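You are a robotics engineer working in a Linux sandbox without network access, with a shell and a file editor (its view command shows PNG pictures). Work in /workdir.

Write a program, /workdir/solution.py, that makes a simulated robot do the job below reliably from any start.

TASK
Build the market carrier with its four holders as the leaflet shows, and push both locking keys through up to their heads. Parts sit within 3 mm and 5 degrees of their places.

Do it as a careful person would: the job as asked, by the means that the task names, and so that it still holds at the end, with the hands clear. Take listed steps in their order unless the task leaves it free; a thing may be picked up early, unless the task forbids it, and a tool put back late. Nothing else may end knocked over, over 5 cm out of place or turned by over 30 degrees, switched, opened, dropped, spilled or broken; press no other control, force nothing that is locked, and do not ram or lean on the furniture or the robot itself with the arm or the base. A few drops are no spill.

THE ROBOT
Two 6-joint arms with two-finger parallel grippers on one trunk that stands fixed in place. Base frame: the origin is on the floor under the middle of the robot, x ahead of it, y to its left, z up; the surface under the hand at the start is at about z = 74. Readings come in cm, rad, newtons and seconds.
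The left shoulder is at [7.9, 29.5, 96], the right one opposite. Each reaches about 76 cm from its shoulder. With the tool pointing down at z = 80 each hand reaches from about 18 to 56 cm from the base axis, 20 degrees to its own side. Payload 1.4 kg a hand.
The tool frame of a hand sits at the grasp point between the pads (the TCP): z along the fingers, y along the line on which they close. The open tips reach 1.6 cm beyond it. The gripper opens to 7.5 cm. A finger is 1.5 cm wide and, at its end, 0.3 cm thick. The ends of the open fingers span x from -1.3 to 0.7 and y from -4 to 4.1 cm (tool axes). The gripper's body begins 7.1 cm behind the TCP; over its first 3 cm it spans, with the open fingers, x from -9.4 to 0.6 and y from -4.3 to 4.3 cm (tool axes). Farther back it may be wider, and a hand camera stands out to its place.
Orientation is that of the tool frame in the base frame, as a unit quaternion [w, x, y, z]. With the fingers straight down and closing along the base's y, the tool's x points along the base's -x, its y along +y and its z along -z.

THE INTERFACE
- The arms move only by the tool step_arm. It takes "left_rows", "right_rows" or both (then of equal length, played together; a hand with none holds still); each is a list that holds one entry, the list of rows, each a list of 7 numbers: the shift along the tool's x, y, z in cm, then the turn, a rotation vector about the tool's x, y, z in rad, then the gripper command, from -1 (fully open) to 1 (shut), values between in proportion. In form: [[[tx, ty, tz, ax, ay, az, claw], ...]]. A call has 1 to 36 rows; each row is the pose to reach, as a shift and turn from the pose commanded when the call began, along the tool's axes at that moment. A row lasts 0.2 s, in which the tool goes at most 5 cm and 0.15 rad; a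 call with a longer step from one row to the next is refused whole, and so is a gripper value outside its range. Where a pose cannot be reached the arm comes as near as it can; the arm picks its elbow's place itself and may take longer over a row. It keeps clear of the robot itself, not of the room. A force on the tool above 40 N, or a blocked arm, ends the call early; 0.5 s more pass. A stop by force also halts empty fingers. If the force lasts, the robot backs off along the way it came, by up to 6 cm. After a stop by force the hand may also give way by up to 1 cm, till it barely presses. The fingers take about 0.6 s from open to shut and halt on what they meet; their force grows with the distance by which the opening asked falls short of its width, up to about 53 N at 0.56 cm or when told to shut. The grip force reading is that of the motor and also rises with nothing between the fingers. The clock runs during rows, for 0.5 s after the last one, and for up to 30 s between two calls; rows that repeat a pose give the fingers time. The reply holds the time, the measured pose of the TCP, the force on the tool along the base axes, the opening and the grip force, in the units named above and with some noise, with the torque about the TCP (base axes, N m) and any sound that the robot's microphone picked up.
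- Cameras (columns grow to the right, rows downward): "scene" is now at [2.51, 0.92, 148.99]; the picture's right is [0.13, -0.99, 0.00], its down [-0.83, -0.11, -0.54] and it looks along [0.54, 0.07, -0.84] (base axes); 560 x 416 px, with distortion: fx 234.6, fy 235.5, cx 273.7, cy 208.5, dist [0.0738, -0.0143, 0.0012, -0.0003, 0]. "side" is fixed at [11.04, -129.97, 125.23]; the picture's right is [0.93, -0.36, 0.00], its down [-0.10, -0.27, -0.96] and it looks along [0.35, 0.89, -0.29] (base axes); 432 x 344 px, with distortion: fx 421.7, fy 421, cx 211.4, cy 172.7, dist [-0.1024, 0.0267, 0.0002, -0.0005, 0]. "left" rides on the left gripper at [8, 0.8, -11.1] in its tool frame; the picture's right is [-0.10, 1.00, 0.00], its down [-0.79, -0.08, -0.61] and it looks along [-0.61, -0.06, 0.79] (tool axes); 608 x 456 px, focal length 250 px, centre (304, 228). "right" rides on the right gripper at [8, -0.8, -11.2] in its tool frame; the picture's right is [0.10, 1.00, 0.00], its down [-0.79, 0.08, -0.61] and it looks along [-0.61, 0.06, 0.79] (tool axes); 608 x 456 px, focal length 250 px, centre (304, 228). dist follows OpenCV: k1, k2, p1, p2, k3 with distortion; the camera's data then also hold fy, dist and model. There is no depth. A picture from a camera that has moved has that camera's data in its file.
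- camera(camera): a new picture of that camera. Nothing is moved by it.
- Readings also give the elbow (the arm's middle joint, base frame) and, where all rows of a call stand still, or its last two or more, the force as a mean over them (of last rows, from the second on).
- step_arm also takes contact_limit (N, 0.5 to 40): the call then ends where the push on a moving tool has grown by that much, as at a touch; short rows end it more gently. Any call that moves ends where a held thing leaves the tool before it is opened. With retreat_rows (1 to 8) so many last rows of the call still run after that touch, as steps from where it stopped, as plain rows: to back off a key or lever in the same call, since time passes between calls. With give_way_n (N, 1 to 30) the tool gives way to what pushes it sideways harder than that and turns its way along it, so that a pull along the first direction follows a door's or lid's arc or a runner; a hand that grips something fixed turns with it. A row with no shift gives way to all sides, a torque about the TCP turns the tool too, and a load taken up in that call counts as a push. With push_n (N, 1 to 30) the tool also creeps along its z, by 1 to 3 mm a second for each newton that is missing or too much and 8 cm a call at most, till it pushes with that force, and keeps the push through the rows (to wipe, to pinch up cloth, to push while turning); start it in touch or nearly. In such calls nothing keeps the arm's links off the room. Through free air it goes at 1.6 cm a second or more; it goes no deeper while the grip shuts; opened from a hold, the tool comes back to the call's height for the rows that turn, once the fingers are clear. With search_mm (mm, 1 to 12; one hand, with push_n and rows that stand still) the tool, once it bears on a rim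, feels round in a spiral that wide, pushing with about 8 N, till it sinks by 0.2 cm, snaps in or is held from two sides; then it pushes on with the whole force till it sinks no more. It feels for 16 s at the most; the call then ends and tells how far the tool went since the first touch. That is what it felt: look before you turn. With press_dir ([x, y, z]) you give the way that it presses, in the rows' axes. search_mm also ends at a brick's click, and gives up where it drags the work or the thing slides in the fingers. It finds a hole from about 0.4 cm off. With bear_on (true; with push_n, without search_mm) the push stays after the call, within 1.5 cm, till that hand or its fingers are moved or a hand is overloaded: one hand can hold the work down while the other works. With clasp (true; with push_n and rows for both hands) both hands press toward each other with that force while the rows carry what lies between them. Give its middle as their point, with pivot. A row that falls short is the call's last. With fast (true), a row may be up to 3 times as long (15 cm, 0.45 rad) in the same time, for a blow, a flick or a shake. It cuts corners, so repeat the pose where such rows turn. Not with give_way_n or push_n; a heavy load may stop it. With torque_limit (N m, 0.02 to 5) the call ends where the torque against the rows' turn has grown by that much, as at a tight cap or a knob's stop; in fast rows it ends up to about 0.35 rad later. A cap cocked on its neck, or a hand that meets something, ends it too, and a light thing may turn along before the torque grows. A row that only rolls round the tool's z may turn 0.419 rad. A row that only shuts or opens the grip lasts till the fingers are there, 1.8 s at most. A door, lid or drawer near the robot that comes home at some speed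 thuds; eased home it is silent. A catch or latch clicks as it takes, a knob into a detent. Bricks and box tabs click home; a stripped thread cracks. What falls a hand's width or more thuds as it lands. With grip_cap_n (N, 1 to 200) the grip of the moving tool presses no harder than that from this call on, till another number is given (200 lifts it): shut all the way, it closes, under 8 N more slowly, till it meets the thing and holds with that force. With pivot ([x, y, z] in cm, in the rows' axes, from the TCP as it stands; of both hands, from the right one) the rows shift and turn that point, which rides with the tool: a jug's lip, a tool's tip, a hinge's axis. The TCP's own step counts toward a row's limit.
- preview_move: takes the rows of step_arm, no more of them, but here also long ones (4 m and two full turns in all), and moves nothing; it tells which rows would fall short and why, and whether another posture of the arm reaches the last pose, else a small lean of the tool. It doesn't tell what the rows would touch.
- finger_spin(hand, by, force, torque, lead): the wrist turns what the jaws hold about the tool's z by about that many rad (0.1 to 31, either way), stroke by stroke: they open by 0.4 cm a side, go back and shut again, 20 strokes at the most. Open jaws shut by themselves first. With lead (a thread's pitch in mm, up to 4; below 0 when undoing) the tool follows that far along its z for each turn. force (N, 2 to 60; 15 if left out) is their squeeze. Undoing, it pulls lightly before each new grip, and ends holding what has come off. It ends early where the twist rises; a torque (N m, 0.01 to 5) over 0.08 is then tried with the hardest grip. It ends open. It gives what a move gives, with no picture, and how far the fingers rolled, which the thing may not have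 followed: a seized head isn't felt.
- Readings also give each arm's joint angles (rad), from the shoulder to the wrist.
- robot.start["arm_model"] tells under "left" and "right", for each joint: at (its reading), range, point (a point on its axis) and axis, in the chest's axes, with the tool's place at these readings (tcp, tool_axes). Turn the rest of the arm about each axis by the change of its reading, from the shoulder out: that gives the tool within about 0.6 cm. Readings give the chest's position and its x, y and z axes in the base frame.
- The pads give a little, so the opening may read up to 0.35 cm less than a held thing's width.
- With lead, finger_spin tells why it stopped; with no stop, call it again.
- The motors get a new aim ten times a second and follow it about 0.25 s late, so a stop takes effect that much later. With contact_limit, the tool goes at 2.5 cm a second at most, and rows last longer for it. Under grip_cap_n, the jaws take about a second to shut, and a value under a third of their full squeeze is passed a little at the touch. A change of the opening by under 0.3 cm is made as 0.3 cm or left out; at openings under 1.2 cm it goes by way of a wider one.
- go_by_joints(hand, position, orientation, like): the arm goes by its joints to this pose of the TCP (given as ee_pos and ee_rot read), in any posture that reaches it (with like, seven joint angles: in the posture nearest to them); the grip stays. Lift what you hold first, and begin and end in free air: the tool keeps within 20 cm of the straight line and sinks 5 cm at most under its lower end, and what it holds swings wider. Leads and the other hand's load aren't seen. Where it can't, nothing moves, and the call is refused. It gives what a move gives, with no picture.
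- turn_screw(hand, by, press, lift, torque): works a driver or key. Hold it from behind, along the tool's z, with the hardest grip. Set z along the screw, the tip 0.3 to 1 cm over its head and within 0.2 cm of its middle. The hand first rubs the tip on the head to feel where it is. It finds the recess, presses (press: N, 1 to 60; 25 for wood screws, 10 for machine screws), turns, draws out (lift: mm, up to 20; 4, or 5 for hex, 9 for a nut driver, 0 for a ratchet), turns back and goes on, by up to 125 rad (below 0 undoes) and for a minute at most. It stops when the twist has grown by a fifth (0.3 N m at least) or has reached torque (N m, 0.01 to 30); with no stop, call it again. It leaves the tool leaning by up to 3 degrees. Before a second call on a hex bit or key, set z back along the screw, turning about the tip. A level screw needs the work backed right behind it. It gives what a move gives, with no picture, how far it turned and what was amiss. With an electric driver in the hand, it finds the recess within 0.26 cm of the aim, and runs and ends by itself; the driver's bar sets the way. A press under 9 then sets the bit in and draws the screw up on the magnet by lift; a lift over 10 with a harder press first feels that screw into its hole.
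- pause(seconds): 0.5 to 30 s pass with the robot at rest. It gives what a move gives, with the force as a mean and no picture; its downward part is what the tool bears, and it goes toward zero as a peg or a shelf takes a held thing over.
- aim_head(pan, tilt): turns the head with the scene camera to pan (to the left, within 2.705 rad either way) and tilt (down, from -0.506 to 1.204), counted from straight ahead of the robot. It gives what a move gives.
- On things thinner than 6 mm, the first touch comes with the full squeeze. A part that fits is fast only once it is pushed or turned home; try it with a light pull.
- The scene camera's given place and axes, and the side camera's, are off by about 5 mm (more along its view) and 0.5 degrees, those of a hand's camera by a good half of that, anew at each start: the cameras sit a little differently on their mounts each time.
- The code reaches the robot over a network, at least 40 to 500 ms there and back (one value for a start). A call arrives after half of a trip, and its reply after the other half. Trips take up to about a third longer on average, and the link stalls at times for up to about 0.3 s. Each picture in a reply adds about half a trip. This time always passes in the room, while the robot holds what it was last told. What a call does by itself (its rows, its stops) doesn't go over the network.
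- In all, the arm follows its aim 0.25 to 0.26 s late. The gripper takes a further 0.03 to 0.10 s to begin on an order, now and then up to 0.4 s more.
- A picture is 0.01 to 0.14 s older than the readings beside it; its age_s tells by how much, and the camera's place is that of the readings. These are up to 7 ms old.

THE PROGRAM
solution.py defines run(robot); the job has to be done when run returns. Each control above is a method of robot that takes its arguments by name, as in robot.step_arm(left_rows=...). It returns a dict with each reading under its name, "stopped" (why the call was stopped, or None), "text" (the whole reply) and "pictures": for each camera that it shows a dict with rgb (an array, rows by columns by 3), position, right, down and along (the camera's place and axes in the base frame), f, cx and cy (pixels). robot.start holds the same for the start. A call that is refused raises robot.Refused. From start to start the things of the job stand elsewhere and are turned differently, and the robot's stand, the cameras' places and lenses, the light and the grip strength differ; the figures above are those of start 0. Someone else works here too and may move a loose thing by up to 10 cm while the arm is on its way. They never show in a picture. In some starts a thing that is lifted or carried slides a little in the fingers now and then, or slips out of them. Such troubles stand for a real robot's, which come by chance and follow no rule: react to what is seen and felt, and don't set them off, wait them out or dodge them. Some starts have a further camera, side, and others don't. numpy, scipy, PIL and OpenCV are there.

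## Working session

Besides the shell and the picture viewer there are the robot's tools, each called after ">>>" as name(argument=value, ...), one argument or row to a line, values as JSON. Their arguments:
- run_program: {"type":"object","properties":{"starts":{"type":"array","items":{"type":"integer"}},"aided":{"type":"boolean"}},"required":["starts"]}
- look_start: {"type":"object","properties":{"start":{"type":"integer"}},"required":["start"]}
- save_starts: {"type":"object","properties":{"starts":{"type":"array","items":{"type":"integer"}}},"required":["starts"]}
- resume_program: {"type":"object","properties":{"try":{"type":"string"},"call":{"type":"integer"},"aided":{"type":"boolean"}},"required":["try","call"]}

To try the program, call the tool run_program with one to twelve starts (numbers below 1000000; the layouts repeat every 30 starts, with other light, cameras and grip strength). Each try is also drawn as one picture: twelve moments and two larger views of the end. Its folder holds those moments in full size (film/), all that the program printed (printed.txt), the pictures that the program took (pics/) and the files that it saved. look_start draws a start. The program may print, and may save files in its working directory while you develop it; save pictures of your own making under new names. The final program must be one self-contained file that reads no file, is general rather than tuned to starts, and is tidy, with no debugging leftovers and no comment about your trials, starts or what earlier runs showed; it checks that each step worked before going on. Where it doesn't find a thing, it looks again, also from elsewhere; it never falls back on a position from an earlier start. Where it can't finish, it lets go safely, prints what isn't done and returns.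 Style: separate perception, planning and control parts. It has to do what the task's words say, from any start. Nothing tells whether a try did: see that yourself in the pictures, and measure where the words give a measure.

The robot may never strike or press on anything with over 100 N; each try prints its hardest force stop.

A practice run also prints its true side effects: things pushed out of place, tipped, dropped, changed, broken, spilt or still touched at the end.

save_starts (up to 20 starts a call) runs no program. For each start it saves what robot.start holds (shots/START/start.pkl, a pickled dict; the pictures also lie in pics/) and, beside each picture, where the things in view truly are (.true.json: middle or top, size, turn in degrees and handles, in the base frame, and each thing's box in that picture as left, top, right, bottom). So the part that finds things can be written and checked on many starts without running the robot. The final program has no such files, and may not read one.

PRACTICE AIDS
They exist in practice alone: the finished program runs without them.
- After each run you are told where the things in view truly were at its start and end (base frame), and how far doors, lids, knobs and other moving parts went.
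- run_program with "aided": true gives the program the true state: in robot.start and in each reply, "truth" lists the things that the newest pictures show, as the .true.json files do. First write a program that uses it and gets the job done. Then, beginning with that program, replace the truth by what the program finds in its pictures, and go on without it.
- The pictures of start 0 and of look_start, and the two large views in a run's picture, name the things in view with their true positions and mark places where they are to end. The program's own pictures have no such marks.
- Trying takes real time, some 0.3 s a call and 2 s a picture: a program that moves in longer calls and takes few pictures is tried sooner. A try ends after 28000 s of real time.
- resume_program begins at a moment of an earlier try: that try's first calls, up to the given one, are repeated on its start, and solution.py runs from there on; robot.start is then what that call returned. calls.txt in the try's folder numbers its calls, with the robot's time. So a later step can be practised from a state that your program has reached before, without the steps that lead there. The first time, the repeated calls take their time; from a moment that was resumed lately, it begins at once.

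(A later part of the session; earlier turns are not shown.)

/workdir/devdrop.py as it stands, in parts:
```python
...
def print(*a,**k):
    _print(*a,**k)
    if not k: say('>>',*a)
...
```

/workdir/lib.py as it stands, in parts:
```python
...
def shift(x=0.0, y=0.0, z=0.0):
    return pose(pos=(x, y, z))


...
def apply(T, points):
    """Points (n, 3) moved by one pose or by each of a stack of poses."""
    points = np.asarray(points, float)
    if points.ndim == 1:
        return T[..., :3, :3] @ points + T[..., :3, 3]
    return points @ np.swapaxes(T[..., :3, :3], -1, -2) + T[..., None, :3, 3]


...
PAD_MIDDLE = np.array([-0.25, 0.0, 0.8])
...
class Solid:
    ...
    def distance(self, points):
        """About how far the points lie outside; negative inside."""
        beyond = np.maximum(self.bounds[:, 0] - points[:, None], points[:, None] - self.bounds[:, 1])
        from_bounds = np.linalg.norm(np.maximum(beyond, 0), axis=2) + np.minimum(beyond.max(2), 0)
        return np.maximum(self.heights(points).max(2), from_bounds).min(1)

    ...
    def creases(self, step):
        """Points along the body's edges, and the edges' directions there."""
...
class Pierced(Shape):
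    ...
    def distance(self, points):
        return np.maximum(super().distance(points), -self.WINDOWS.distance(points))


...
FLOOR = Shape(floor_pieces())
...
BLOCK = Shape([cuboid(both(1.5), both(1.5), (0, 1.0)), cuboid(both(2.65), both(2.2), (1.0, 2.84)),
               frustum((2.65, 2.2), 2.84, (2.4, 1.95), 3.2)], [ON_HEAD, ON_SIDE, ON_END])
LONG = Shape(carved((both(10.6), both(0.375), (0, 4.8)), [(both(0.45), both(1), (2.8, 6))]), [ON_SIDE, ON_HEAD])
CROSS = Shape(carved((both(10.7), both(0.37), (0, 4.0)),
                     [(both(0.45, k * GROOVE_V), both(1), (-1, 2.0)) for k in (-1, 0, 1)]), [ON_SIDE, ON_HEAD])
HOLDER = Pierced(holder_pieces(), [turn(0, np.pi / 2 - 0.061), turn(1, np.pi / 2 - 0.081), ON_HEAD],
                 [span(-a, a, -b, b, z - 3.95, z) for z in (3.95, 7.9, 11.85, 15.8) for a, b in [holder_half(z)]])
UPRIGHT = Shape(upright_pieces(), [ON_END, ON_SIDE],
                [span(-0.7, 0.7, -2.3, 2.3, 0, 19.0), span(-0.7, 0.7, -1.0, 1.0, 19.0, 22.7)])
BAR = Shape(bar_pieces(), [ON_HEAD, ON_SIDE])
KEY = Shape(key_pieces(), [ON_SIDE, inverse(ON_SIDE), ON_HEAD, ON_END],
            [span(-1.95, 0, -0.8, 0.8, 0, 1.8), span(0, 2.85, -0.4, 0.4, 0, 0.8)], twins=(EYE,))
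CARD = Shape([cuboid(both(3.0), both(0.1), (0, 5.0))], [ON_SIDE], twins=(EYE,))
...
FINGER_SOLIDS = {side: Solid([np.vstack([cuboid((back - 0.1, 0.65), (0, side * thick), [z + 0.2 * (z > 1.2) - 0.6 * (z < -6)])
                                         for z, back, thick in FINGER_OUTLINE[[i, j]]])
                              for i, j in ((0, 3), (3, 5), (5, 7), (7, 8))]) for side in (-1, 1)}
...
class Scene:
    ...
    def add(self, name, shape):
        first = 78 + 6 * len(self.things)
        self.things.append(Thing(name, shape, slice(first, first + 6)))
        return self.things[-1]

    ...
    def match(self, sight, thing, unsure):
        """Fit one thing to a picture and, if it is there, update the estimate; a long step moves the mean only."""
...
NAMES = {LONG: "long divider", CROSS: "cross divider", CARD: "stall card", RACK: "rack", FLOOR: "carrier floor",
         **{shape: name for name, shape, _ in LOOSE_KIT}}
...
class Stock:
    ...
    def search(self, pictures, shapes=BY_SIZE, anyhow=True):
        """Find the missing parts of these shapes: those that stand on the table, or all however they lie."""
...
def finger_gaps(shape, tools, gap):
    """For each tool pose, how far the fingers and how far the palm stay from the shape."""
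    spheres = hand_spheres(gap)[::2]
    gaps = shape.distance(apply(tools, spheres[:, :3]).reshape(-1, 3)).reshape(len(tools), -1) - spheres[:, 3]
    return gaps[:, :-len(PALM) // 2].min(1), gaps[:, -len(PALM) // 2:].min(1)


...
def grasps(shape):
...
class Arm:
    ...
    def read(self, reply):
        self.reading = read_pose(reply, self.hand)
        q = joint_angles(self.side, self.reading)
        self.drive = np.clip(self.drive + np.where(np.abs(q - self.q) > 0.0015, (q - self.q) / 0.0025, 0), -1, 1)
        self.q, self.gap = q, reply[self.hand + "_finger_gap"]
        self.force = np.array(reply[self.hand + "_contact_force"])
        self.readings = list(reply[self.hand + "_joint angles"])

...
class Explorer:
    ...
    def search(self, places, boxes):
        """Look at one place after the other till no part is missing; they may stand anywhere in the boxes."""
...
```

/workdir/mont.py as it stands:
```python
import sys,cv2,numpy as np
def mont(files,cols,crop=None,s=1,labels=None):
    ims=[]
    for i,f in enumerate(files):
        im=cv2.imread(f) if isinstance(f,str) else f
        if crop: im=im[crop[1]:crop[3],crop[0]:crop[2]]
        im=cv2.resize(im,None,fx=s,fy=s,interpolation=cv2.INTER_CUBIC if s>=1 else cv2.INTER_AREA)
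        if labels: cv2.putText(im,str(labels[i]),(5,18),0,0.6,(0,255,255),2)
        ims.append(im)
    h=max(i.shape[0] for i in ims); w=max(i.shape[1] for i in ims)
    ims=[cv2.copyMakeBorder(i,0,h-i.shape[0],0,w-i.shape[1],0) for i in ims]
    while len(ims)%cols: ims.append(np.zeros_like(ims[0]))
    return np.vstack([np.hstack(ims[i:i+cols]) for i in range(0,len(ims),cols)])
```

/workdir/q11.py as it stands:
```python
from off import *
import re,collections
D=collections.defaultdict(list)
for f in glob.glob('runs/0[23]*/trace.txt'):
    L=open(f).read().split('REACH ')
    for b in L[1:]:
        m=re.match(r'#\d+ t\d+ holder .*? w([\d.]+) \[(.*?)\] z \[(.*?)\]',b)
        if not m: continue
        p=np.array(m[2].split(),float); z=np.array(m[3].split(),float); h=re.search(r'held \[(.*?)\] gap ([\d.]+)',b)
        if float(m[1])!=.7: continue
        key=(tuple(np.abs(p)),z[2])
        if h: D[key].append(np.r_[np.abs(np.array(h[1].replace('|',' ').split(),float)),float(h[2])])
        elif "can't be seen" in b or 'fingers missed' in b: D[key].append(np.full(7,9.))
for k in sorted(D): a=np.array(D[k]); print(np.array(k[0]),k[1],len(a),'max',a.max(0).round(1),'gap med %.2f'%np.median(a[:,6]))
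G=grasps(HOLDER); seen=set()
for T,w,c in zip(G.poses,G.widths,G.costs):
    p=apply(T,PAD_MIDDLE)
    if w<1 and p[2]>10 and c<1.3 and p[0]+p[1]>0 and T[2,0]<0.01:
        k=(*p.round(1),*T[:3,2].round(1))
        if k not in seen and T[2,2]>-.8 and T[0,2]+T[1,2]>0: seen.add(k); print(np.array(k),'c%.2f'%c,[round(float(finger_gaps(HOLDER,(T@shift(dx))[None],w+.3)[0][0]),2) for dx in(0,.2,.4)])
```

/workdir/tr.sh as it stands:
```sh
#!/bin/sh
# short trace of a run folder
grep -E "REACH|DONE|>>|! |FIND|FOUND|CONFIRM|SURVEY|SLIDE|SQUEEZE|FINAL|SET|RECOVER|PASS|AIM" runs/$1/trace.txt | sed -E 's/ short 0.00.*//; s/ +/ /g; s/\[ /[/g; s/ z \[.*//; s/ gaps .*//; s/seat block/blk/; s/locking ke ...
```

```bash
cd /workdir && python3 q11.py 2>&1 | tail -70; grep -n "FINGER\b\|PAD_MIDDLE =\|def hand_spheres" src/*.py | head; sed -n '/^FINGER/,/^def hand_spheres/p' src/b_arm.py | head -40
```

```text
[ 0.   3.5 13.2] -1.0 1 max [1.1 0.2 0.2 0.1 0.2 0.3 0.7] gap med 0.70
[ 0.   3.5 13.2] -0.9 10 max [1.9 0.2 2.9 0.4 0.5 0.4 0.7] gap med 0.70
[ 0.   3.5 13.2] -0.7 39 max [9. 9. 9. 9. 9. 9. 9.] gap med 0.70
[ 0.7  3.5 13.2] -0.5 11 max [9.  9.  9.1 9.  9.  9.  9. ] gap med 0.71
[ 1.8  3.5 13.2] -0.7 1 max [0.3 0.  1.3 0.1 0.3 0.3 0.7] gap med 0.72
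[ 1.8  3.5 13.2] -0.5 1 max [1.1 0.1 0.7 0.2 0.5 0.2 0.7] gap med 0.73
[ 4.2  0.  13.2] -0.9 58 max [5.1 0.2 9.9 0.8 0.7 0.6 0.7] gap med 0.70
[ 4.2  0.  13.2] -0.7 9 max [5.  0.2 5.  1.4 2.7 1.  0.7] gap med 0.70
[ 4.2  0.7 13.2] -0.9 4 max [1.2 0.1 1.4 0.2 0.5 0.4 0.7] gap med 0.72
[ 4.2  0.7 13.2] -0.7 62 max [3.5 0.3 3.4 0.9 4.1 0.8 0.7] gap med 0.71
[ 4.2  1.8 13.2] -0.5 3 max [3.8 0.1 5.2 1.  0.8 0.3 0.7] gap med 0.72
[ 4.3  1.8 13.8] -0.3 3 max [9. 9. 9. 9. 9. 9. 9.] gap med 0.96
[ 4.2 -0.7 13.2 -0.1  0.7 -0.7] c0.07 [0.15, 0.15, 0.12]
[ 4.2  0.  13.2 -0.1  0.7 -0.7] c0.00 [0.15, 0.15, 0.15]
[ 4.2  0.7 13.2 -0.   0.9 -0.5] c0.07 [0.15, 0.13, 0.02]
[ 4.2  0.7 13.2 -0.1  0.7 -0.7] c0.07 [0.15, 0.15, 0.15]
[ 4.2  1.8 13.2 -0.   1.  -0.3] c0.49 [0.07, -0.07, -0.21]
[ 4.2  1.8 13.2 -0.   0.9 -0.5] c0.49 [0.15, 0.15, 0.15]
[ 4.2  1.8 13.2 -0.1  0.7 -0.7] c0.49 [0.15, 0.15, 0.15]
[ 4.3  1.8 13.8 -0.   1.  -0.3] c1.09 [0.15, 0.15, 0.15]
[ 4.3  1.8 13.8 -0.   0.9 -0.5] c1.09 [0.15, 0.15, 0.15]
[ 4.3  1.8 13.8 -0.1  0.7 -0.7] c1.09 [0.15, 0.15, 0.15]
[ 0.   3.5 13.2  0.7 -0.  -0.7] c0.00 [0.15, 0.15, 0.15]
[ 0.7  3.5 13.2  0.7 -0.  -0.7] c0.07 [0.15, 0.15, 0.15]
[ 1.8  3.5 13.2  0.9 -0.  -0.5] c0.49 [0.15, 0.15, 0.08]
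[ 1.8  3.5 13.2  0.7 -0.  -0.7] c0.49 [0.15, 0.15, 0.15]
[ 1.8  3.6 13.8  0.9 -0.  -0.5] c1.09 [0.15, 0.15, 0.15]
[ 1.8  3.6 13.8  0.7 -0.  -0.7] c1.09 [0.15, 0.15, 0.15]
src/b_arm.py:139:PAD_MIDDLE = np.array([-0.25, 0.0, 0.8])
src/b_arm.py:158:FINGER = finger_spheres()
src/b_arm.py:169:def hand_spheres(gap):
src/b_arm.py:171:    finger = FINGER + (0, gap / 2, 0, 0)
src/e0_collision.py:43:        self.fingers = hand[:2 * len(FINGER)]
src/e1_grasps.py:58:        heights = apply(T, FINGER[:, :3])[:, 2] - FINGER[:, 3]
src/e1_grasps.py:60:        if abs(T[2, 1]) < 0.1 and T[2, 2] < -0.4 and top > 0.6 and FINGER[heights.argmin(), 2] > 0:
src/e2_planner.py:313:        tools[:, 2, 3] += np.maximum(TABLE_TOP + 0.55 - apply(tools, FINGER[:, :3])[..., 2].min(1), 0)
FINGER_OUTLINE = np.array([(1.42, -0.9, 0.36), (1.0, -1.1, 0.42), (0.5, -1.35, 0.5),
                           (-0.1, -1.7, 0.66), (-0.9, -2.2, 0.9), (-1.9, -2.8, 1.3),
                           (-3.1, -3.8, 1.8), (-4.5, -5.6, 2.3), (-6.1, -8.9, 2.6)])


def finger_spheres():
    """Spheres (x, y, z, radius) that fill the +y finger, with its pad at y = 0."""
    out = []
    for z, back, thick in FINGER_OUTLINE:
        radius = thick / 2
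        first, last = 0.65 - radius, back + radius - 0.1
        for x in np.linspace(first, last, int((first - last) / max(1.3 * radius, 0.4)) + 2):
            out.append((x, radius, z, radius))
    return np.array(out)


FINGER = finger_spheres()
PALM = np.array([(x, y, -8.3, 1.7) for x in (-0.9, -3.2, -5.6, -7.9) for y in (-3.2, -1.1, 1.1, 3.2)]
                + [(-4.4, 0, z, 3.3) for z in (-11.5, -14, -16.5)]
                + [(-7.3, y, -10.6, 1.7) for y in (-1.5, 1.5)]
                + [(x, 0, -12.0, 1.0) for x in (0, 1.6, 3.2, 4.8, 6.4)]
                + [(8.9, 0, -12.2, 2.4)])
LIMB_SPHERES = [np.array([(0, 0, z, 4.6) for z in (12, 17, 22)] + [(0, 0, 26.4, 5.6)]),
                np.array([(-6, 0, z, 3.7) for z in (2, 6, 10, 14, 18, 21)] + [(-6, 0, 24.5, 4.8)]),
                np.array([(0, 0, 7.4, 3.7), (-6.5, 0, 7.4, 4.2), (-4, 0, 3, 4.0)])]


def hand_spheres(gap):
```

```bash
cd /workdir && cat > q12.py <<'E'
from off import *
import re,collections
# which grasps are touchy to in-plane errors, and how often they were used
used=collections.Counter()
for f in glob.glob('runs/0[23]*/trace.txt'):
    for b in open(f).read().split('REACH ')[1:]:
        m=re.match(r'#\d+ t\d+ ([a-z ]+?) \[.*? w([\d.]+) \[(.*?)\] z \[(.*?)\]',b)
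        if m: used[(m[1],float(m[2]),tuple(np.abs(np.array(m[3].split(),float))),float(m[4].split()[2]))]+=1
for shape in (HOLDER,LONG,CROSS,BLOCK,UPRIGHT,BAR,KEY,CARD):
    G=grasps(shape); seen={}
    for T,w,c in zip(G.poses,G.widths,G.costs):
        p=apply(T,PAD_MIDDLE); k=(NAMES[shape],round(w,1),tuple(np.abs(p.round(1))),round(T[2,2],1))
        g=finger_gaps(shape,np.array([T@shift(*d) for d in((0,0,0),(.4,0,0),(-.4,0,0),(0,0,.4),(.35,0,.35),(-.35,0,.35))]),w+.3)[0]
        if used[k] and (g.min()<0.05 or shape is HOLDER): seen[k+(round(T[2,0],1),)]=(c,g.round(2),used[k])
    for k,v in seen.items(): print(k[0],k[1],np.array(k[2]),k[3:],'c%.2f'%v[0],v[1],v[2])
E
python3 q12.py 2>&1 | sed 's/np.float64//g' | tail -60; grep -m3 REACH runs/033_start37/trace.txt
```

```text
holder 0.7 [ 4.2  1.8 13.2] ((-0.5), (-0.9)) c0.49 [ 0.15  0.15  0.15  0.04  0.15 -0.07] 3
holder 0.7 [ 4.2  0.7 13.2] ((-0.7), (-0.7)) c0.07 [0.15 0.15 0.15 0.15 0.15 0.15] 64
holder 0.7 [ 4.2  0.7 13.2] ((-0.9), (-0.5)) c0.07 [0.15 0.05 0.15 0.15 0.13 0.15] 4
holder 0.7 [ 4.2  0.  13.2] ((-0.7), (-0.7)) c0.00 [0.15 0.15 0.15 0.15 0.15 0.15] 9
holder 0.7 [ 4.2  0.  13.2] ((-0.9), (-0.5)) c0.00 [0.15 0.15 0.15 0.15 0.15 0.15] 60
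holder 0.7 [ 4.3  1.8 13.8] ((-0.3), (-1.0)) c1.09 [0.15 0.15 0.15 0.13 0.15 0.11] 3
holder 0.7 [ 1.8  3.5 13.2] ((-0.7), (-0.7)) c0.49 [0.15 0.15 0.15 0.15 0.15 0.15] 1
holder 0.7 [ 1.8  3.5 13.2] ((-0.5), (-0.9)) c0.49 [ 0.15  0.08  0.15  0.15 -0.    0.15] 1
holder 0.7 [ 0.   3.5 13.2] ((-0.7), (-0.7)) c0.00 [0.15 0.15 0.15 0.15 0.12 0.15] 39
holder 0.7 [ 0.   3.5 13.2] ((-0.9), (-0.5)) c0.00 [0.15 0.15 0.15 0.15 0.15 0.15] 10
holder 0.7 [ 0.   3.5 13.2] ((-1.0), (-0.3)) c0.00 [0.15 0.15 0.15 0.15 0.15 0.15] 1
holder 0.7 [ 0.   3.5 13.2] ((-1.0), (-0.0)) c0.00 [0.15 0.15 0.15 0.15 0.15 0.15] 1
holder 0.7 [ 0.   3.5 13.2] ((-1.0), (0.3)) c0.00 [0.15 0.15 0.15 0.15 0.15 0.15] 1
holder 0.7 [ 0.7  3.5 13.2] ((-0.5), (-0.9)) c0.07 [0.15 0.15 0.15 0.15 0.15 0.15] 11
REACH #57 t178 handle bar [40.2  1.2 76.2] right c1.36 w3.4 [0.  0.  1.3] z [ 0.  0. -1.]
REACH #94 t258 handle bar [ 43.4 -13.   78.2] right c1.24 w3.4 [0.  0.  1.4] z [ 0.4  0.3 -0.9]
REACH #122 t295 locking key [35.7  8.7 76.8] right c0.85 w1.9 [-1.   0.   2.2] z [ 0.1  0.5 -0.9]
```

```bash
cd /workdir && grep -n -A28 "def holder_half" src/c1_kit.py; ./tr.sh 033_start37 | tail -32
```

```text
107:def holder_half(z):
108-    """Outer half length and half width of a holder at this height."""
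109-    return np.array([3.53 + 0.081 * z, 3.09 + 0.061 * z])
110-
111-
112-def holder_pieces():
113-    """Four tapering walls, each with a notch in its top and bottom edge."""
114-    wall, top, pieces = 0.71, 15.8, []
115-    for axis, inset, notches in [(1, 0.0, [(1.7, 1.2, 2.95, 0.0), (2.66, 14.5, 4.19, top)]),
116-                                 (0, wall, [(0.9, 1.5, 2.2, 0.0), (1.65, 14.7, 2.98, top)])]:
117-        def end(z):
118-            return holder_half(z)[1 - axis] - inset, z
119-
120-        outlines = [[(k * end(z)[0], z) for k in (-1, 1) for _, z, _, _ in notches]]
121-        outlines += [[(k * s, z) for s, z in [(s0, z0), end(z0), end(z1), (s1, z1)]]
122-                     for k in (-1, 1) for s0, z0, s1, z1 in notches]
123-        for side, outline in itertools.product((-1, 1), outlines):
124-            corners = np.array([(side * (holder_half(z)[axis] - d), s, z) for s, z in outline for d in (0, wall)])
125-            pieces.append(corners[:, [axis, 1 - axis, 2]])
126-    return pieces
127-
128-
129-def upright_pieces():
130-    tenon = carved((both(0.7), both(1.0), (19.0, 22.38)), [(both(1), both(0.44), both(0.45, 21.1))])
131-    return [cuboid(both(0.7), both(1.5), (0, 1.22)), cuboid(both(0.7), both(2.3), (1.22, 19.0)),
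132-            *tenon, frustum((0.7, 1.0), 22.38, (0.5, 0.8), 22.7)]
133-
134-
135-def key_pieces():
 FOUND [52.2 -12.4 76.4] up0.0
#555 cross [45. -15.4 78.3] right c3.94 w4.0 [-7. 0.9 2. ]
 PASS [35.8 -2. 91.6] w0.7 c6.5 [2.6 0. 3. ]
 AIM #579 left [37. 2. 92.] ok1
#623 holder [47.4 19.3 87.4] left c0.73 w0.7 [-0.7 3.5 13.2]
>> Mishap: the holder can't be seen in the fingers
RECOVER #642 SET [52.7 19.8 74. ] up1
#659 holder [51.9 15.8 87.3] left c0.67 w0.7 [-0.7 3.5 13.2]
>> Mishap: the holder can't be seen in the fingers
RECOVER #677 SET [56.4 21.3 74. ] up1
FIND #680 holder [51.8 35. 74. ]
 AIM #690 left [55. 24. 100.]
 CONFIRM? holder [51.8 35. 81.9] up [0. 0. 1.]
 AIM #699 left [51. 18. 99.]
 CONFIRMED True [52.1, 34.9, 81.9] 175.0 0 [74.0, 89.8]
 FOUND [51.8 35. 74. ] up1.0
>> Mishap: a thing was not where it had been
RECOVER #700
>> Mishap: there is no place to put the holder down
RECOVER #700
>> Mishap: there is no place to put the holder down
RECOVER #700
>> Mishap: there is no place to put the holder down
RECOVER #700
>> Mishap: there is no place to put the holder down
RECOVER #700
>> Mishap: there is no place to put the holder down
RECOVER #700
>> Mishap: there is no place to put the holder down
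>> Not finished: there is no place to put the holder down. Still to be fitted: holder, holder, holder, holder, upright, upright, handle bar, key, locking key, stall card.
>> calls 701 t 1275.9
```

```bash
cd /workdir && grep -n -A22 "REACH #623" runs/033_start37/trace.txt | cut -c1-200; ls runs/033_start37 | grep -E "^o" | tail -40 | tr '\n' ' '; cat ov.py
```

```text
382:REACH #623 t1124 holder [47.4 19.3 87.4] left c0.73 w0.7 [-0.7  3.5 13.2] z [ 0.9 -0.  -0.5]
383-    o262s 90/105 fl 101/118 #626
384-    o263l 116/167 fl - #628
385-    o264s 54/64 fl 101/119 #629
386-    o265l 109/141 fl 30/38 #631
387-    o266s 13/15 fl 99/118 #632
388-    at [-1.8 0.2 0.6|0.1 0.1 -0.4]
389-    o267l MISS fl 30/38 !hol #641
390-    o268l MISS fl 32/40 !hol #642
391->> Mishap: the holder can't be seen in the fingers
392-RECOVER #642
393-  SET [52.7 19.8 74. ] up1
394-    o269l 58/68 fl 26/31 #644
395-    o270s - fl 100/118 #645
396-    o271l 58/68 fl 13/15 !hol #647
397-    o272s - fl 100/118 #648
398-    o273l 78/126 fl - #657
399-    o274s 72/90 fl 100/118 #659
400-REACH #659 t1180 holder [51.9 15.8 87.3] left c0.67 w0.7 [-0.7  3.5 13.2] z [ 0.9  0.2 -0.5]
401-    o275s 65/81 fl 100/118 #660
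402-    o276l 120/179 fl - #662
403-    o277s 23/30 fl 100/118 #663
404-    o278l 102/139 fl - #665
o240.jpg o241.jpg o242.jpg o243.jpg o244.jpg o245.jpg o246.jpg o248.jpg o250.jpg o251.jpg o252.jpg o253.jpg o254.jpg o255.jpg o256.jpg o257.jpg o258.jpg o259.jpg o260.jpg o261.jpg o263.jpg o265.jpg o267.jpg o268.jpg o269.jpg o271.jpg o273.jpg o276.jpg o278.jpg o280.jpg o281.jpg o282.jpg o285.jpg o286.jpg o287.jpg o288.jpg o289.jpg o290.jpg o291.jpg o292.jpg import sys,cv2,glob,os
from mont import mont
d=glob.glob('runs/%s'%sys.argv[1])[0]; ns=[int(a) for a in sys.argv[2:]]
ns=[n for n in ns if os.path.exists(d+'/o%03d.jpg'%n)]
cv2.imwrite('v/a.jpg',mont([d+'/o%03d.jpg'%n for n in ns],2 if len(ns)<=4 else 3,s=.62 if len(ns)<=4 else .45,labels=ns))
```

```bash
cd /workdir && python3 ov.py 033_start37 265 267 271 281
```

```text
(no output)
```

View /workdir/v/a.jpg

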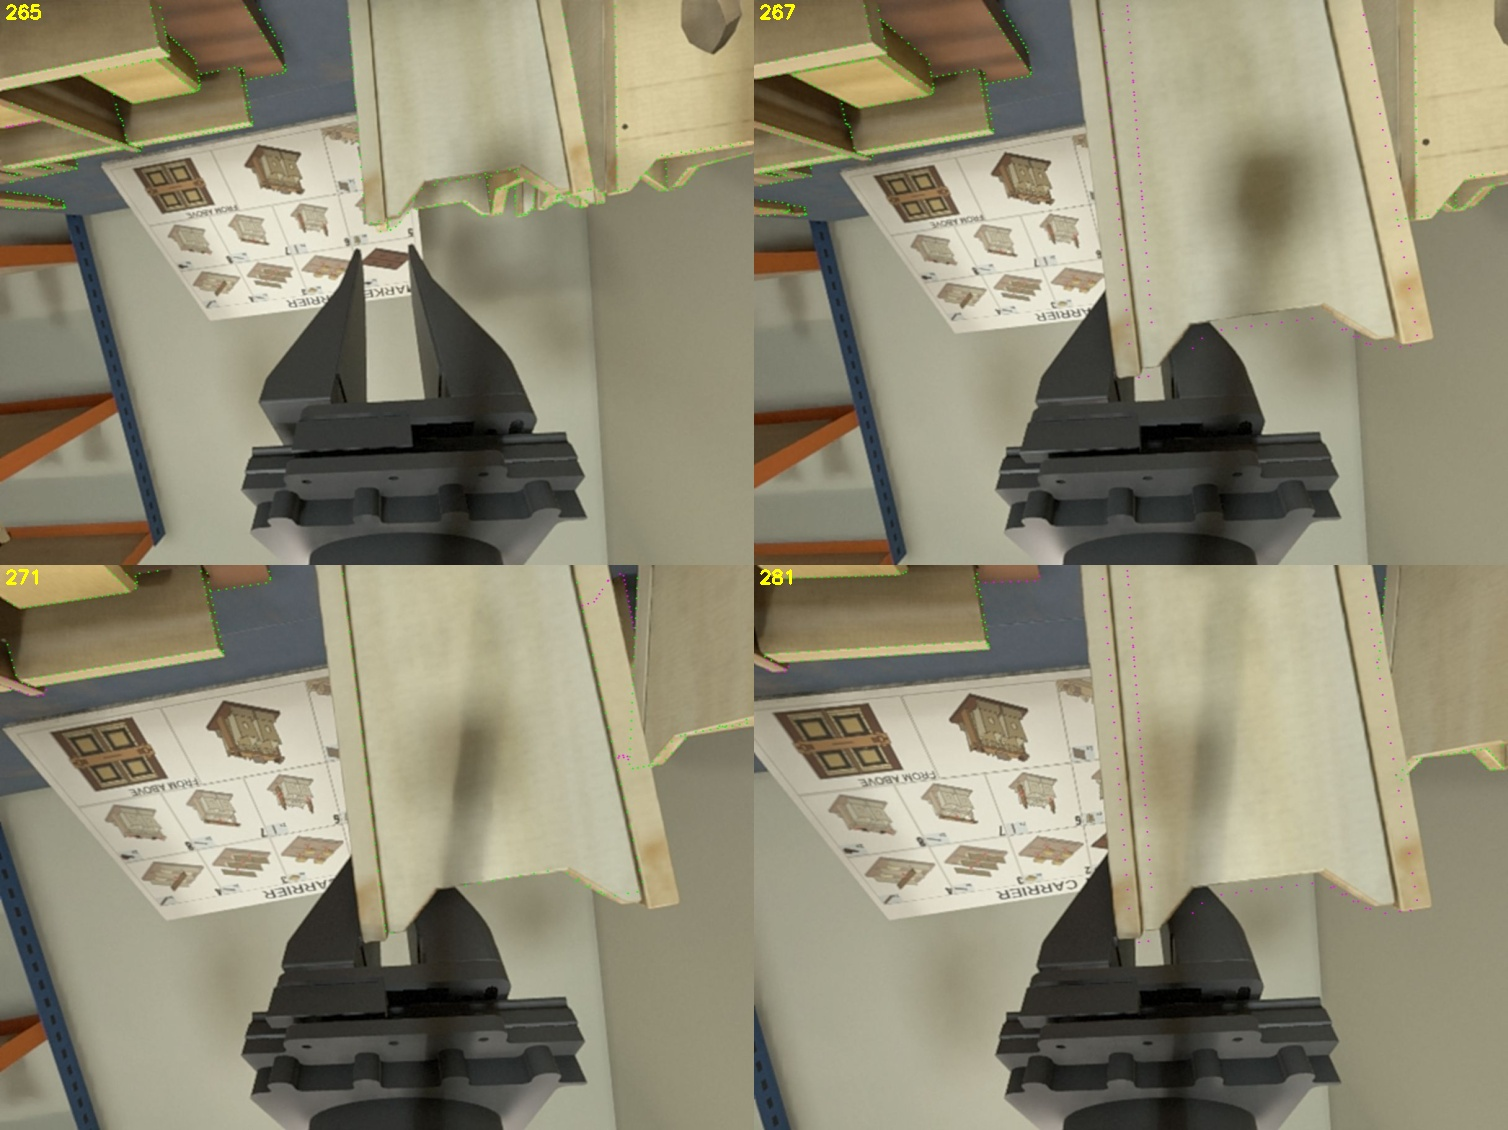

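```bash
cd /workdir && cat > q13.py <<'E'
import re,collections,glob,numpy as np
D=collections.defaultdict(list)
for f in glob.glob('runs/0[23]*/trace.txt'):
    for b in open(f).read().split('REACH ')[1:]:
        m=re.match(r'#\d+ t\d+ ([a-z ]+?) \[.*? w([\d.]+) \[(.*?)\] z \[(.*?)\]',b); h=re.search(r'held \[(.*?)\] gap ([\d.]+)',b)
        if m and h: D[(m[1],float(m[2]))].append(float(h[2]))
for k in sorted(D): a=np.sort(D[k]); print(k,len(a),a[:2],np.median(a),a[-5:])
E
python3 q13.py; cat src/f0_arm.py | sed -n 1,140p
```

```text
('cross divider', 0.7) 54 [0.62 0.65] 0.66 [0.67 0.67 0.68 0.68 0.68]
('cross divider', 4.0) 1 [3.92] 3.92 [3.92]
('handle bar', 3.4) 87 [3.31 3.31] 3.33 [3.36 3.36 3.37 3.37 3.37]
('holder', 0.7) 198 [0.68 0.69] 0.71 [0.76 0.77 0.82 0.93 0.96]
('holder', 3.1) 11 [2.94 2.94] 2.96 [2.99 2.99 2.99 3.   3.  ]
('holder', 3.2) 1 [2.98] 2.98 [2.98]
('holder', 6.5) 2 [6.6  6.61] 6.605 [6.6  6.61]
('holder', 6.8) 1 [6.83] 6.83 [6.83]
('locking key', 1.6) 28 [1.48 1.48] 1.51 [1.52 1.52 1.52 1.52 1.52]
('locking key', 1.9) 86 [1.86 1.86] 1.88 [1.9 1.9 1.9 1.9 1.9]
('locking key', 4.8) 1 [4.68] 4.68 [4.68]
('long divider', 0.8) 180 [0.6  0.62] 0.66 [0.68 0.68 0.68 0.68 0.68]
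('long divider', 4.8) 13 [4.66 4.67] 4.68 [4.68 4.69 4.69 4.7  4.74]
('seat block', 3.2) 1 [3.12] 3.12 [3.12]
('seat block', 4.4) 173 [4.26 4.28] 4.31 [4.35 4.35 4.36 4.38 4.38]
('seat block', 5.3) 132 [5.14 5.15] 5.17 [5.22 5.22 5.23 5.24 5.38]
('stall card', 0.2) 31 [0.09 0.09] 0.1 [0.11 0.11 0.12 0.12 0.12]
('upright', 1.4) 45 [1.32 1.33] 1.35 [1.37 1.37 1.37 1.37 1.38]
('upright', 2.0) 2 [1.92 1.95] 1.935 [1.92 1.95]
('upright', 4.6) 40 [4.5 4.5] 4.54 [4.55 4.55 4.56 4.56 4.56]
# ======================================================================================
# Control: driving the arms
# ======================================================================================

class Trouble(Exception):
    """A move or a step did not work out; the message says which."""


def read_pose(reply, hand):
    w, x, y, z = reply[hand + "_ee_rot"]
    return pose(Rotation.from_quat([x, y, z, w]).as_matrix(), reply[hand + "_ee_pos"])


class Friction:
    """How far each joint comes to rest short of its command, learned from the moves so far."""

    def __init__(self):
        self.weights = 1e-3 * np.array([(5.5, 0, 0), (4, 2, 0), (10, 1, -0.7), (14, 0, 0), (15, 0, 0), (13, 0, 0)])
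        self.covariance = np.tile(np.diag(np.array([5e-3, 1e-3, 0.7e-3]) ** 2), (6, 1, 1))

    @staticmethod
    def features(q, way):
        torques = gravity_torques(q)
        return np.stack([way, way * np.abs(torques), torques], -1)

    def lag(self, q, way):
        return (self.features(q, way) * self.weights).sum(-1)

    def learn(self, q, way, lag):
        features = self.features(q, way) * (np.abs(way) > 0.95)[:, None]
        reach = np.einsum("jab,jb->ja", self.covariance, features)
        gain = reach / ((reach * features).sum(1) + 4.5e-3 ** 2)[:, None]
        self.weights += gain * np.clip(lag - self.lag(q, way), -0.015, 0.015)[:, None]
        self.covariance -= gain[:, :, None] * reach[:, None]


class Arm:
    """One arm. It is commanded in motor angles, which go to the robot as rows of tool poses.

    The joints are springs with friction, so each command leads the posture that it is meant to give.
    """

    STIFFNESS = np.array([80.0, 80.0, 80.0, 20.0, 20.0, 20.0])
    SUBSETS = np.array(list(itertools.product((0.0, 1.0), repeat=6)))

    def __init__(self, rig, hand, reply):
        self.rig, self.hand, self.side = rig, hand, SIDE[hand]
        self.aim = read_pose(reply, hand)
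        self.q, self.drive, self.way = joint_angles(self.side, self.aim), np.zeros(6), np.zeros(6)
        self.friction = Friction()
        self.read(reply)
        self.opening, self.was_stopped = self.gap, False

    def read(self, reply):
        self.reading = read_pose(reply, self.hand)
        q = joint_angles(self.side, self.reading)
        self.drive = np.clip(self.drive + np.where(np.abs(q - self.q) > 0.0015, (q - self.q) / 0.0025, 0), -1, 1)
        self.q, self.gap = q, reply[self.hand + "_finger_gap"]
        self.force = np.array(reply[self.hand + "_contact_force"])
        self.readings = list(reply[self.hand + "_joint angles"])

    @property
    def model(self):
        return self.rig.scene.arms[self.hand]

    @property
    def command(self):
        return joint_angles(self.side, self.aim)

    def tool(self):
        return self.model.tool(self.q, self.drive)

    def jacobian(self, q, point):
        """Shift of a point that rides on the tool, and the tool's turn (rows), for each joint (columns)."""
        return adjoint(shift(*-point)) @ self.model.twists(q)

    def flexure(self, q, point, force):
        """How far the commands have to lead for the tool to exert this force at the point."""
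        return self.jacobian(q, point)[:3].T @ force / 100 / self.STIFFNESS

    def load_flexure(self, q):
        load = self.rig.scene.held(self.hand)
        if load is None:
            return np.zeros(6)
        return self.flexure(q, apply(self.model.tool(q) @ load.local, load.shape.middle), UP * load.shape.weight)

    def lag(self, q, way):
        return self.friction.lag(q, way) + self.load_flexure(q)

    def play(self, postures, **options):
        """Command these motor angles, one to a row."""
        poses = [self.aim]
        for T in link_poses(self.side, np.clip(postures, Q_LOW + 0.01, Q_HIGH - 0.01))[3]:
            distance, angle = separation(poses[-1], T)
            count = int(max(distance / 4.8, angle / 0.145)) + 1
            poses += list(blend(poses[-1], T, np.arange(1, count + 1) / count))
        claw = np.clip(1 - 2 * self.opening / FULL_GAP, -1, 1)
        for first in range(1, len(poses), 36):
            batch = np.array(poses[first:first + 36])
            rows = np.c_[to_vector(inverse(self.aim) @ batch), np.full(len(batch), claw)]
            try:
                reply = self.rig.robot.step_arm(**{self.hand + "_rows": [rows.tolist()]}, **options)
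            except self.rig.robot.Refused as refusal:
                raise Trouble(f"a move of the {self.hand} arm was refused: {refusal}") from refusal
            self.aim = batch[-1]
            self.rig.note(reply)
            if reply["stopped"] or any("out of reach" in key for key in reply):
                self.aim, self.way, self.was_stopped = self.reading, np.zeros(6), True
                raise Trouble(f"the {self.hand} arm " + ("was stopped" if reply["stopped"] else "fell short"))

    def commands(self, postures):
        """Commands that take the joints through these motor angles, and the way that each goes last."""
        rest, way, out = self.q, self.way, []
        surplus = np.clip(self.command - rest - self.lag(rest, way), -0.008, 0.008) * np.abs(way)
        for q in postures:
            step = np.where(np.abs(q - rest) > 0.0012, q - rest, 0)
            surplus = surplus * (step * way >= 0) * np.exp(-np.abs(step) / 0.1)
            rest, way = rest + step, np.where(step, np.sign(step), way)
            out.append(rest + self.lag(rest, way) + surplus)
        return np.array(out), way

    def follow(self, postures, **options):
        """Pass through these motor angles and come to rest."""
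        start = self.q
        commands, self.way = self.commands(postures)
        self.play(np.vstack([commands, commands[-1:]]), **options)
        if len(postures) > 3 and self.rig.scene.held(self.hand) is None:
            moving = np.abs(postures[-1] - postures[-3]) > 0.005
            self.friction.learn(self.q, self.way * moving * (travel(start, self.q) > 10), self.command - self.q)

    def postures(self, tools):
        """Motor angles for a run of tool poses, with the joints' play taken up as they go."""
        q = self.model.solve(tools, self.drive)
        if limit_margin(q).min() < 0:
            raise Trouble(f"a pose is out of the {self.hand} arm's reach")
        steps = np.diff(np.vstack([self.q, q]), axis=0) / 0.0025
        drives = list(itertools.accumulate(steps, lambda drive, step: np.clip(drive + step, -1, 1), initial=self.drive))
        return self.model.solve(tools, np.array(drives[1:]))

    def glide(self, *stops, step=0.6, **options):
```

```bash
cd /workdir && grep -n -B1 -A6 "^FINGER_SOLIDS" src/*.py | cut -c1-200; cat src/c0_shape.py | sed -n 1,97p
```

```text
src/c1_kit.py-184-CAMERA_SOLID = box_solid(LIMB_BOXES[3][3:])
src/c1_kit.py:185:FINGER_SOLIDS = {side: Solid([np.vstack([cuboid((back - 0.1, 0.65), (0, side * thick), [z + 0.2 * (z > 1.2) - 0.6 * (z < -6)])
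src/c1_kit.py-186-                                         for z, back, thick in FINGER_OUTLINE[[i, j]]])
src/c1_kit.py-187-                              for i, j in ((0, 3), (3, 5), (5, 7), (7, 8))]) for side in (-1, 1)}
# ======================================================================================
# The parts' shapes
# ======================================================================================

def both(half, middle=0.0):
    return middle - half, middle + half


def cuboid(x, y, z):
    return np.array(list(itertools.product(x, y, z)), float)


def frustum(low_half, low, high_half, high):
    return np.vstack([cuboid(both(low_half[0]), both(low_half[1]), [low]),
                      cuboid(both(high_half[0]), both(high_half[1]), [high])])


def carved(bounds, holes):
    """Cuboids that together make up a cuboid less the holes; all are given by their bounds."""
    pieces = [np.array(bounds, float)]
    for hole in np.array(holes, float):
        whole, pieces = pieces, []
        for piece in whole:
            if np.any(piece[:, 0] >= hole[:, 1]) or np.any(piece[:, 1] <= hole[:, 0]):
                pieces.append(piece)
                continue
            for axis, end in itertools.product((2, 1, 0), (0, 1)):
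                if piece[axis, 0] < hole[axis, end] < piece[axis, 1]:
                    pieces.append(piece.copy())
                    pieces[-1][axis, 1 - end] = piece[axis, end] = hole[axis, end]
    return [cuboid(*piece) for piece in pieces]


def faces(corners):
    """Planes (normal, offset) of the corners' convex hull, with the normals pointing out."""
    planes = ConvexHull(corners).equations
    same = np.abs(planes[:, None] - planes).max(2) < 1e-4
    return planes[same.argmax(1) == np.arange(len(planes))]


class Solid:
    """A body made of convex pieces, each given by its corners."""

    def __init__(self, pieces):
        self.pieces = pieces
        planes = [faces(corners) for corners in pieces]
        most = max(len(p) for p in planes)
        self.planes = np.array([np.resize(p, (most, 4)) for p in planes], np.float32)
        self.bounds = np.array([(corners.min(0), corners.max(0)) for corners in pieces])
        self.corners = np.vstack(pieces)
        self.low, self.high = self.corners.min(0), self.corners.max(0)
        self.middle = (self.low + self.high) / 2
        self.radius = np.linalg.norm(self.high - self.middle)

    def heights(self, points):
        return np.moveaxis(self.planes[..., :3] @ points.T.astype(np.float32), -1, 0) + self.planes[..., 3]

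    def distance(self, points):
        """About how far the points lie outside; negative inside."""
        beyond = np.maximum(self.bounds[:, 0] - points[:, None], points[:, None] - self.bounds[:, 1])
        from_bounds = np.linalg.norm(np.maximum(beyond, 0), axis=2) + np.minimum(beyond.max(2), 0)
        return np.maximum(self.heights(points).max(2), from_bounds).min(1)

    def entry(self, eye, points, margin=-0.01):
        """The share of each way from the eye to a point at which it enters the grown body, or inf."""
        rays = points - eye
        along = np.clip(rays @ (self.middle - eye) / (rays * rays).sum(1), 0, 1)
        near = np.linalg.norm(eye + along[:, None] * rays - self.middle, axis=1) < self.radius + 2 * abs(margin)
        out = np.full(len(points), np.inf)
        if near.any():
            first, last = self.heights(eye[None]) - margin, self.heights(points[near]) - margin
            rise = last - first
            crossing = -first / np.where(rise == 0, 1e-9, rise)
            enter = np.maximum(np.where(rise < 0, crossing, 0).max(2), 0)
            leave = np.minimum(np.where(rise >= 0, crossing, 1).min(2), 1)
            out[near] = np.where(enter < leave, enter, np.inf).min(1)
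        return out

    def creases(self, step):
        """Points along the body's edges, and the edges' directions there."""
        points, directions = [], []
        for corners in self.pieces:
            planes = faces(corners)
            on = np.abs(corners @ planes[:, :3].T + planes[:, 3]) < 1e-3
            for i, j in itertools.combinations(range(len(corners)), 2):
                length = np.linalg.norm(corners[j] - corners[i])
                if (on[i] & on[j]).sum() >= 2 and length > 0.25:
                    count = int(length / step) + 1
                    t = 0.5 + (np.arange(count) + 0.5 - count / 2) / count * (length - 0.15) / length
                    points.append(corners[i] + t[:, None] * (corners[j] - corners[i]))
                    directions.append(np.tile((corners[j] - corners[i]) / length, (count, 1)))
        points, directions = np.vstack(points), np.vstack(directions)
        across = unit(np.cross(directions, (0.31, 0.53, 0.79)))
        filled = np.mean([self.distance(points + 0.02 * (np.cos(a) * across + np.sin(a) * np.cross(directions, across))) < 0
                          for a in np.arange(36) * np.pi / 18], 0)
        keep = (np.abs(filled - 0.5) > 0.06) & (filled < 0.92)
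        return points[keep], directions[keep]
```

```bash
cd /workdir && cat > q14.py <<'E'
from off import *
P={s:FINGER_SOLIDS[s].creases(.25)[0] for s in(-1,1)}
G=grasps(HOLDER); seen=set()
for T,w,c in zip(G.poses,G.widths,G.costs):
    p=apply(T,PAD_MIDDLE)
    if w<1 and p[2]>10 and c<1.3 and T[2,2]>-.8:
        k=(*np.abs(p.round(1)),round(T[2,2],1),round(T[2,0],1),np.sign(round(p[:2]@T[:2,2]+.4,0)))
        if k in seen: continue
        seen.add(k)
        pts=np.vstack([P[s]+(0,s*(w/2+.5),0) for s in P])
        print(np.array(k),'c%.2f'%c,[round(float(HOLDER.distance(apply(shift(0,0,-d)@T,pts)).min()),2) for d in(0,.2,.4)])
E
python3 q14.py
```

```text
[ 4.2  1.8 13.2 -0.3 -1.   1. ] c0.49 [-0.21, -0.2, -0.19]
[ 4.2  1.8 13.2 -0.5 -0.9  1. ] c0.49 [-0.02, -0.11, -0.25]
[ 4.2  1.8 13.2 -0.7 -0.7  1. ] c0.49 [0.28, 0.26, 0.25]
[ 4.2  0.7 13.2 -0.5 -0.9  1. ] c0.07 [-0.21, -0.12, -0.19]
[ 4.2  0.7 13.2 -0.7 -0.7  1. ] c0.07 [0.36, 0.25, 0.17]
[ 4.2  0.  13.2 -0.7 -0.7  0. ] c0.00 [0.03, -0.01, -0.17]
[ 4.2  0.7 13.2 -0.7 -0.7  0. ] c0.07 [-0.25, -0.28, -0.14]
[ 4.3  1.8 13.8 -0.3 -1.   1. ] c1.09 [-0.12, -0.22, -0.22]
[ 4.3  1.8 13.8 -0.5 -0.9  1. ] c1.09 [0.27, 0.24, 0.1]
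[ 4.3  1.8 13.8 -0.7 -0.7  1. ] c1.09 [0.31, 0.3, 0.29]
[ 1.8  3.5 13.2 -0.7 -0.7 -1. ] c0.49 [-0.23, -0.25, -0.27]
[ 1.8  3.5 13.2 -0.5 -0.9  1. ] c0.49 [-0.01, -0.12, -0.23]
[ 1.8  3.5 13.2 -0.7 -0.7  1. ] c0.49 [0.5, 0.49, 0.48]
[ 0.7  3.5 13.2 -0.7 -0.7  0. ] c0.07 [-0.09, -0.21, -0.27]
[ 0.7  3.5 13.2 -0.7 -0.7  1. ] c0.07 [0.5, 0.49, 0.35]
[ 0.   3.5 13.2 -0.5 -0.9  0. ] c0.00 [-0.11, -0.21, -0.32]
[ 0.   3.5 13.2 -0.7 -0.7  0. ] c0.00 [0.17, 0.13, -0.01]
[ 0.7  3.5 13.2 -0.5 -0.9  1. ] c0.07 [-0.26, -0.24, -0.11]
[ 1.8  3.6 13.8 -0.7 -0.7 -1. ] c1.09 [-0.29, -0.27, -0.15]
[ 1.8  3.6 13.8 -0.5 -0.9  1. ] c1.09 [0.32, 0.19, 0.1]
[ 1.8  3.6 13.8 -0.7 -0.7  1. ] c1.09 [0.5, 0.49, 0.48]
```

```bash
cd /workdir && cat > q14.py <<'E'
from off import *
P={s:FINGER_SOLIDS[s].creases(.3)[0] for s in(-1,1)}
for shape in (FLOOR,HOLDER,LONG,CROSS,BLOCK,UPRIGHT,BAR,KEY,CARD):
    G=grasps(shape); bad={}
    for T,w,c in zip(G.poses,G.widths,G.costs):
        pts=np.vstack([P[s]+(0,s*(w/2+.5),0) for s in P])
        d=shape.distance(apply(T,pts)).min()
        bad.setdefault(round(w,2),[]).append(d<0)
    print(NAMES[shape],{float(w):(int(sum(v)),len(v)) for w,v in bad.items()})
E
python3 q14.py
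```

```text
carrier floor {4.26: (0, 44)}
holder {0.71: (46, 276), 6.55: (0, 48), 6.79: (0, 38), 6.97: (0, 34), 3.15: (6, 42)}
long divider {0.75: (0, 636), 4.8: (0, 220)}
cross divider {0.74: (0, 404), 4.0: (0, 220)}
seat block {4.4: (0, 110), 5.3: (0, 110), 3.2: (0, 48)}
upright {4.6: (0, 396), 1.4: (0, 526), 2.0: (0, 70)}
handle bar {3.4: (0, 678), 1.6: (0, 108)}
locking key {1.6: (0, 276), 1.8: (0, 118), 0.8: (1, 113), 4.8: (0, 132), 1.95: (1, 46)}
stall card {0.2: (0, 288)}
```

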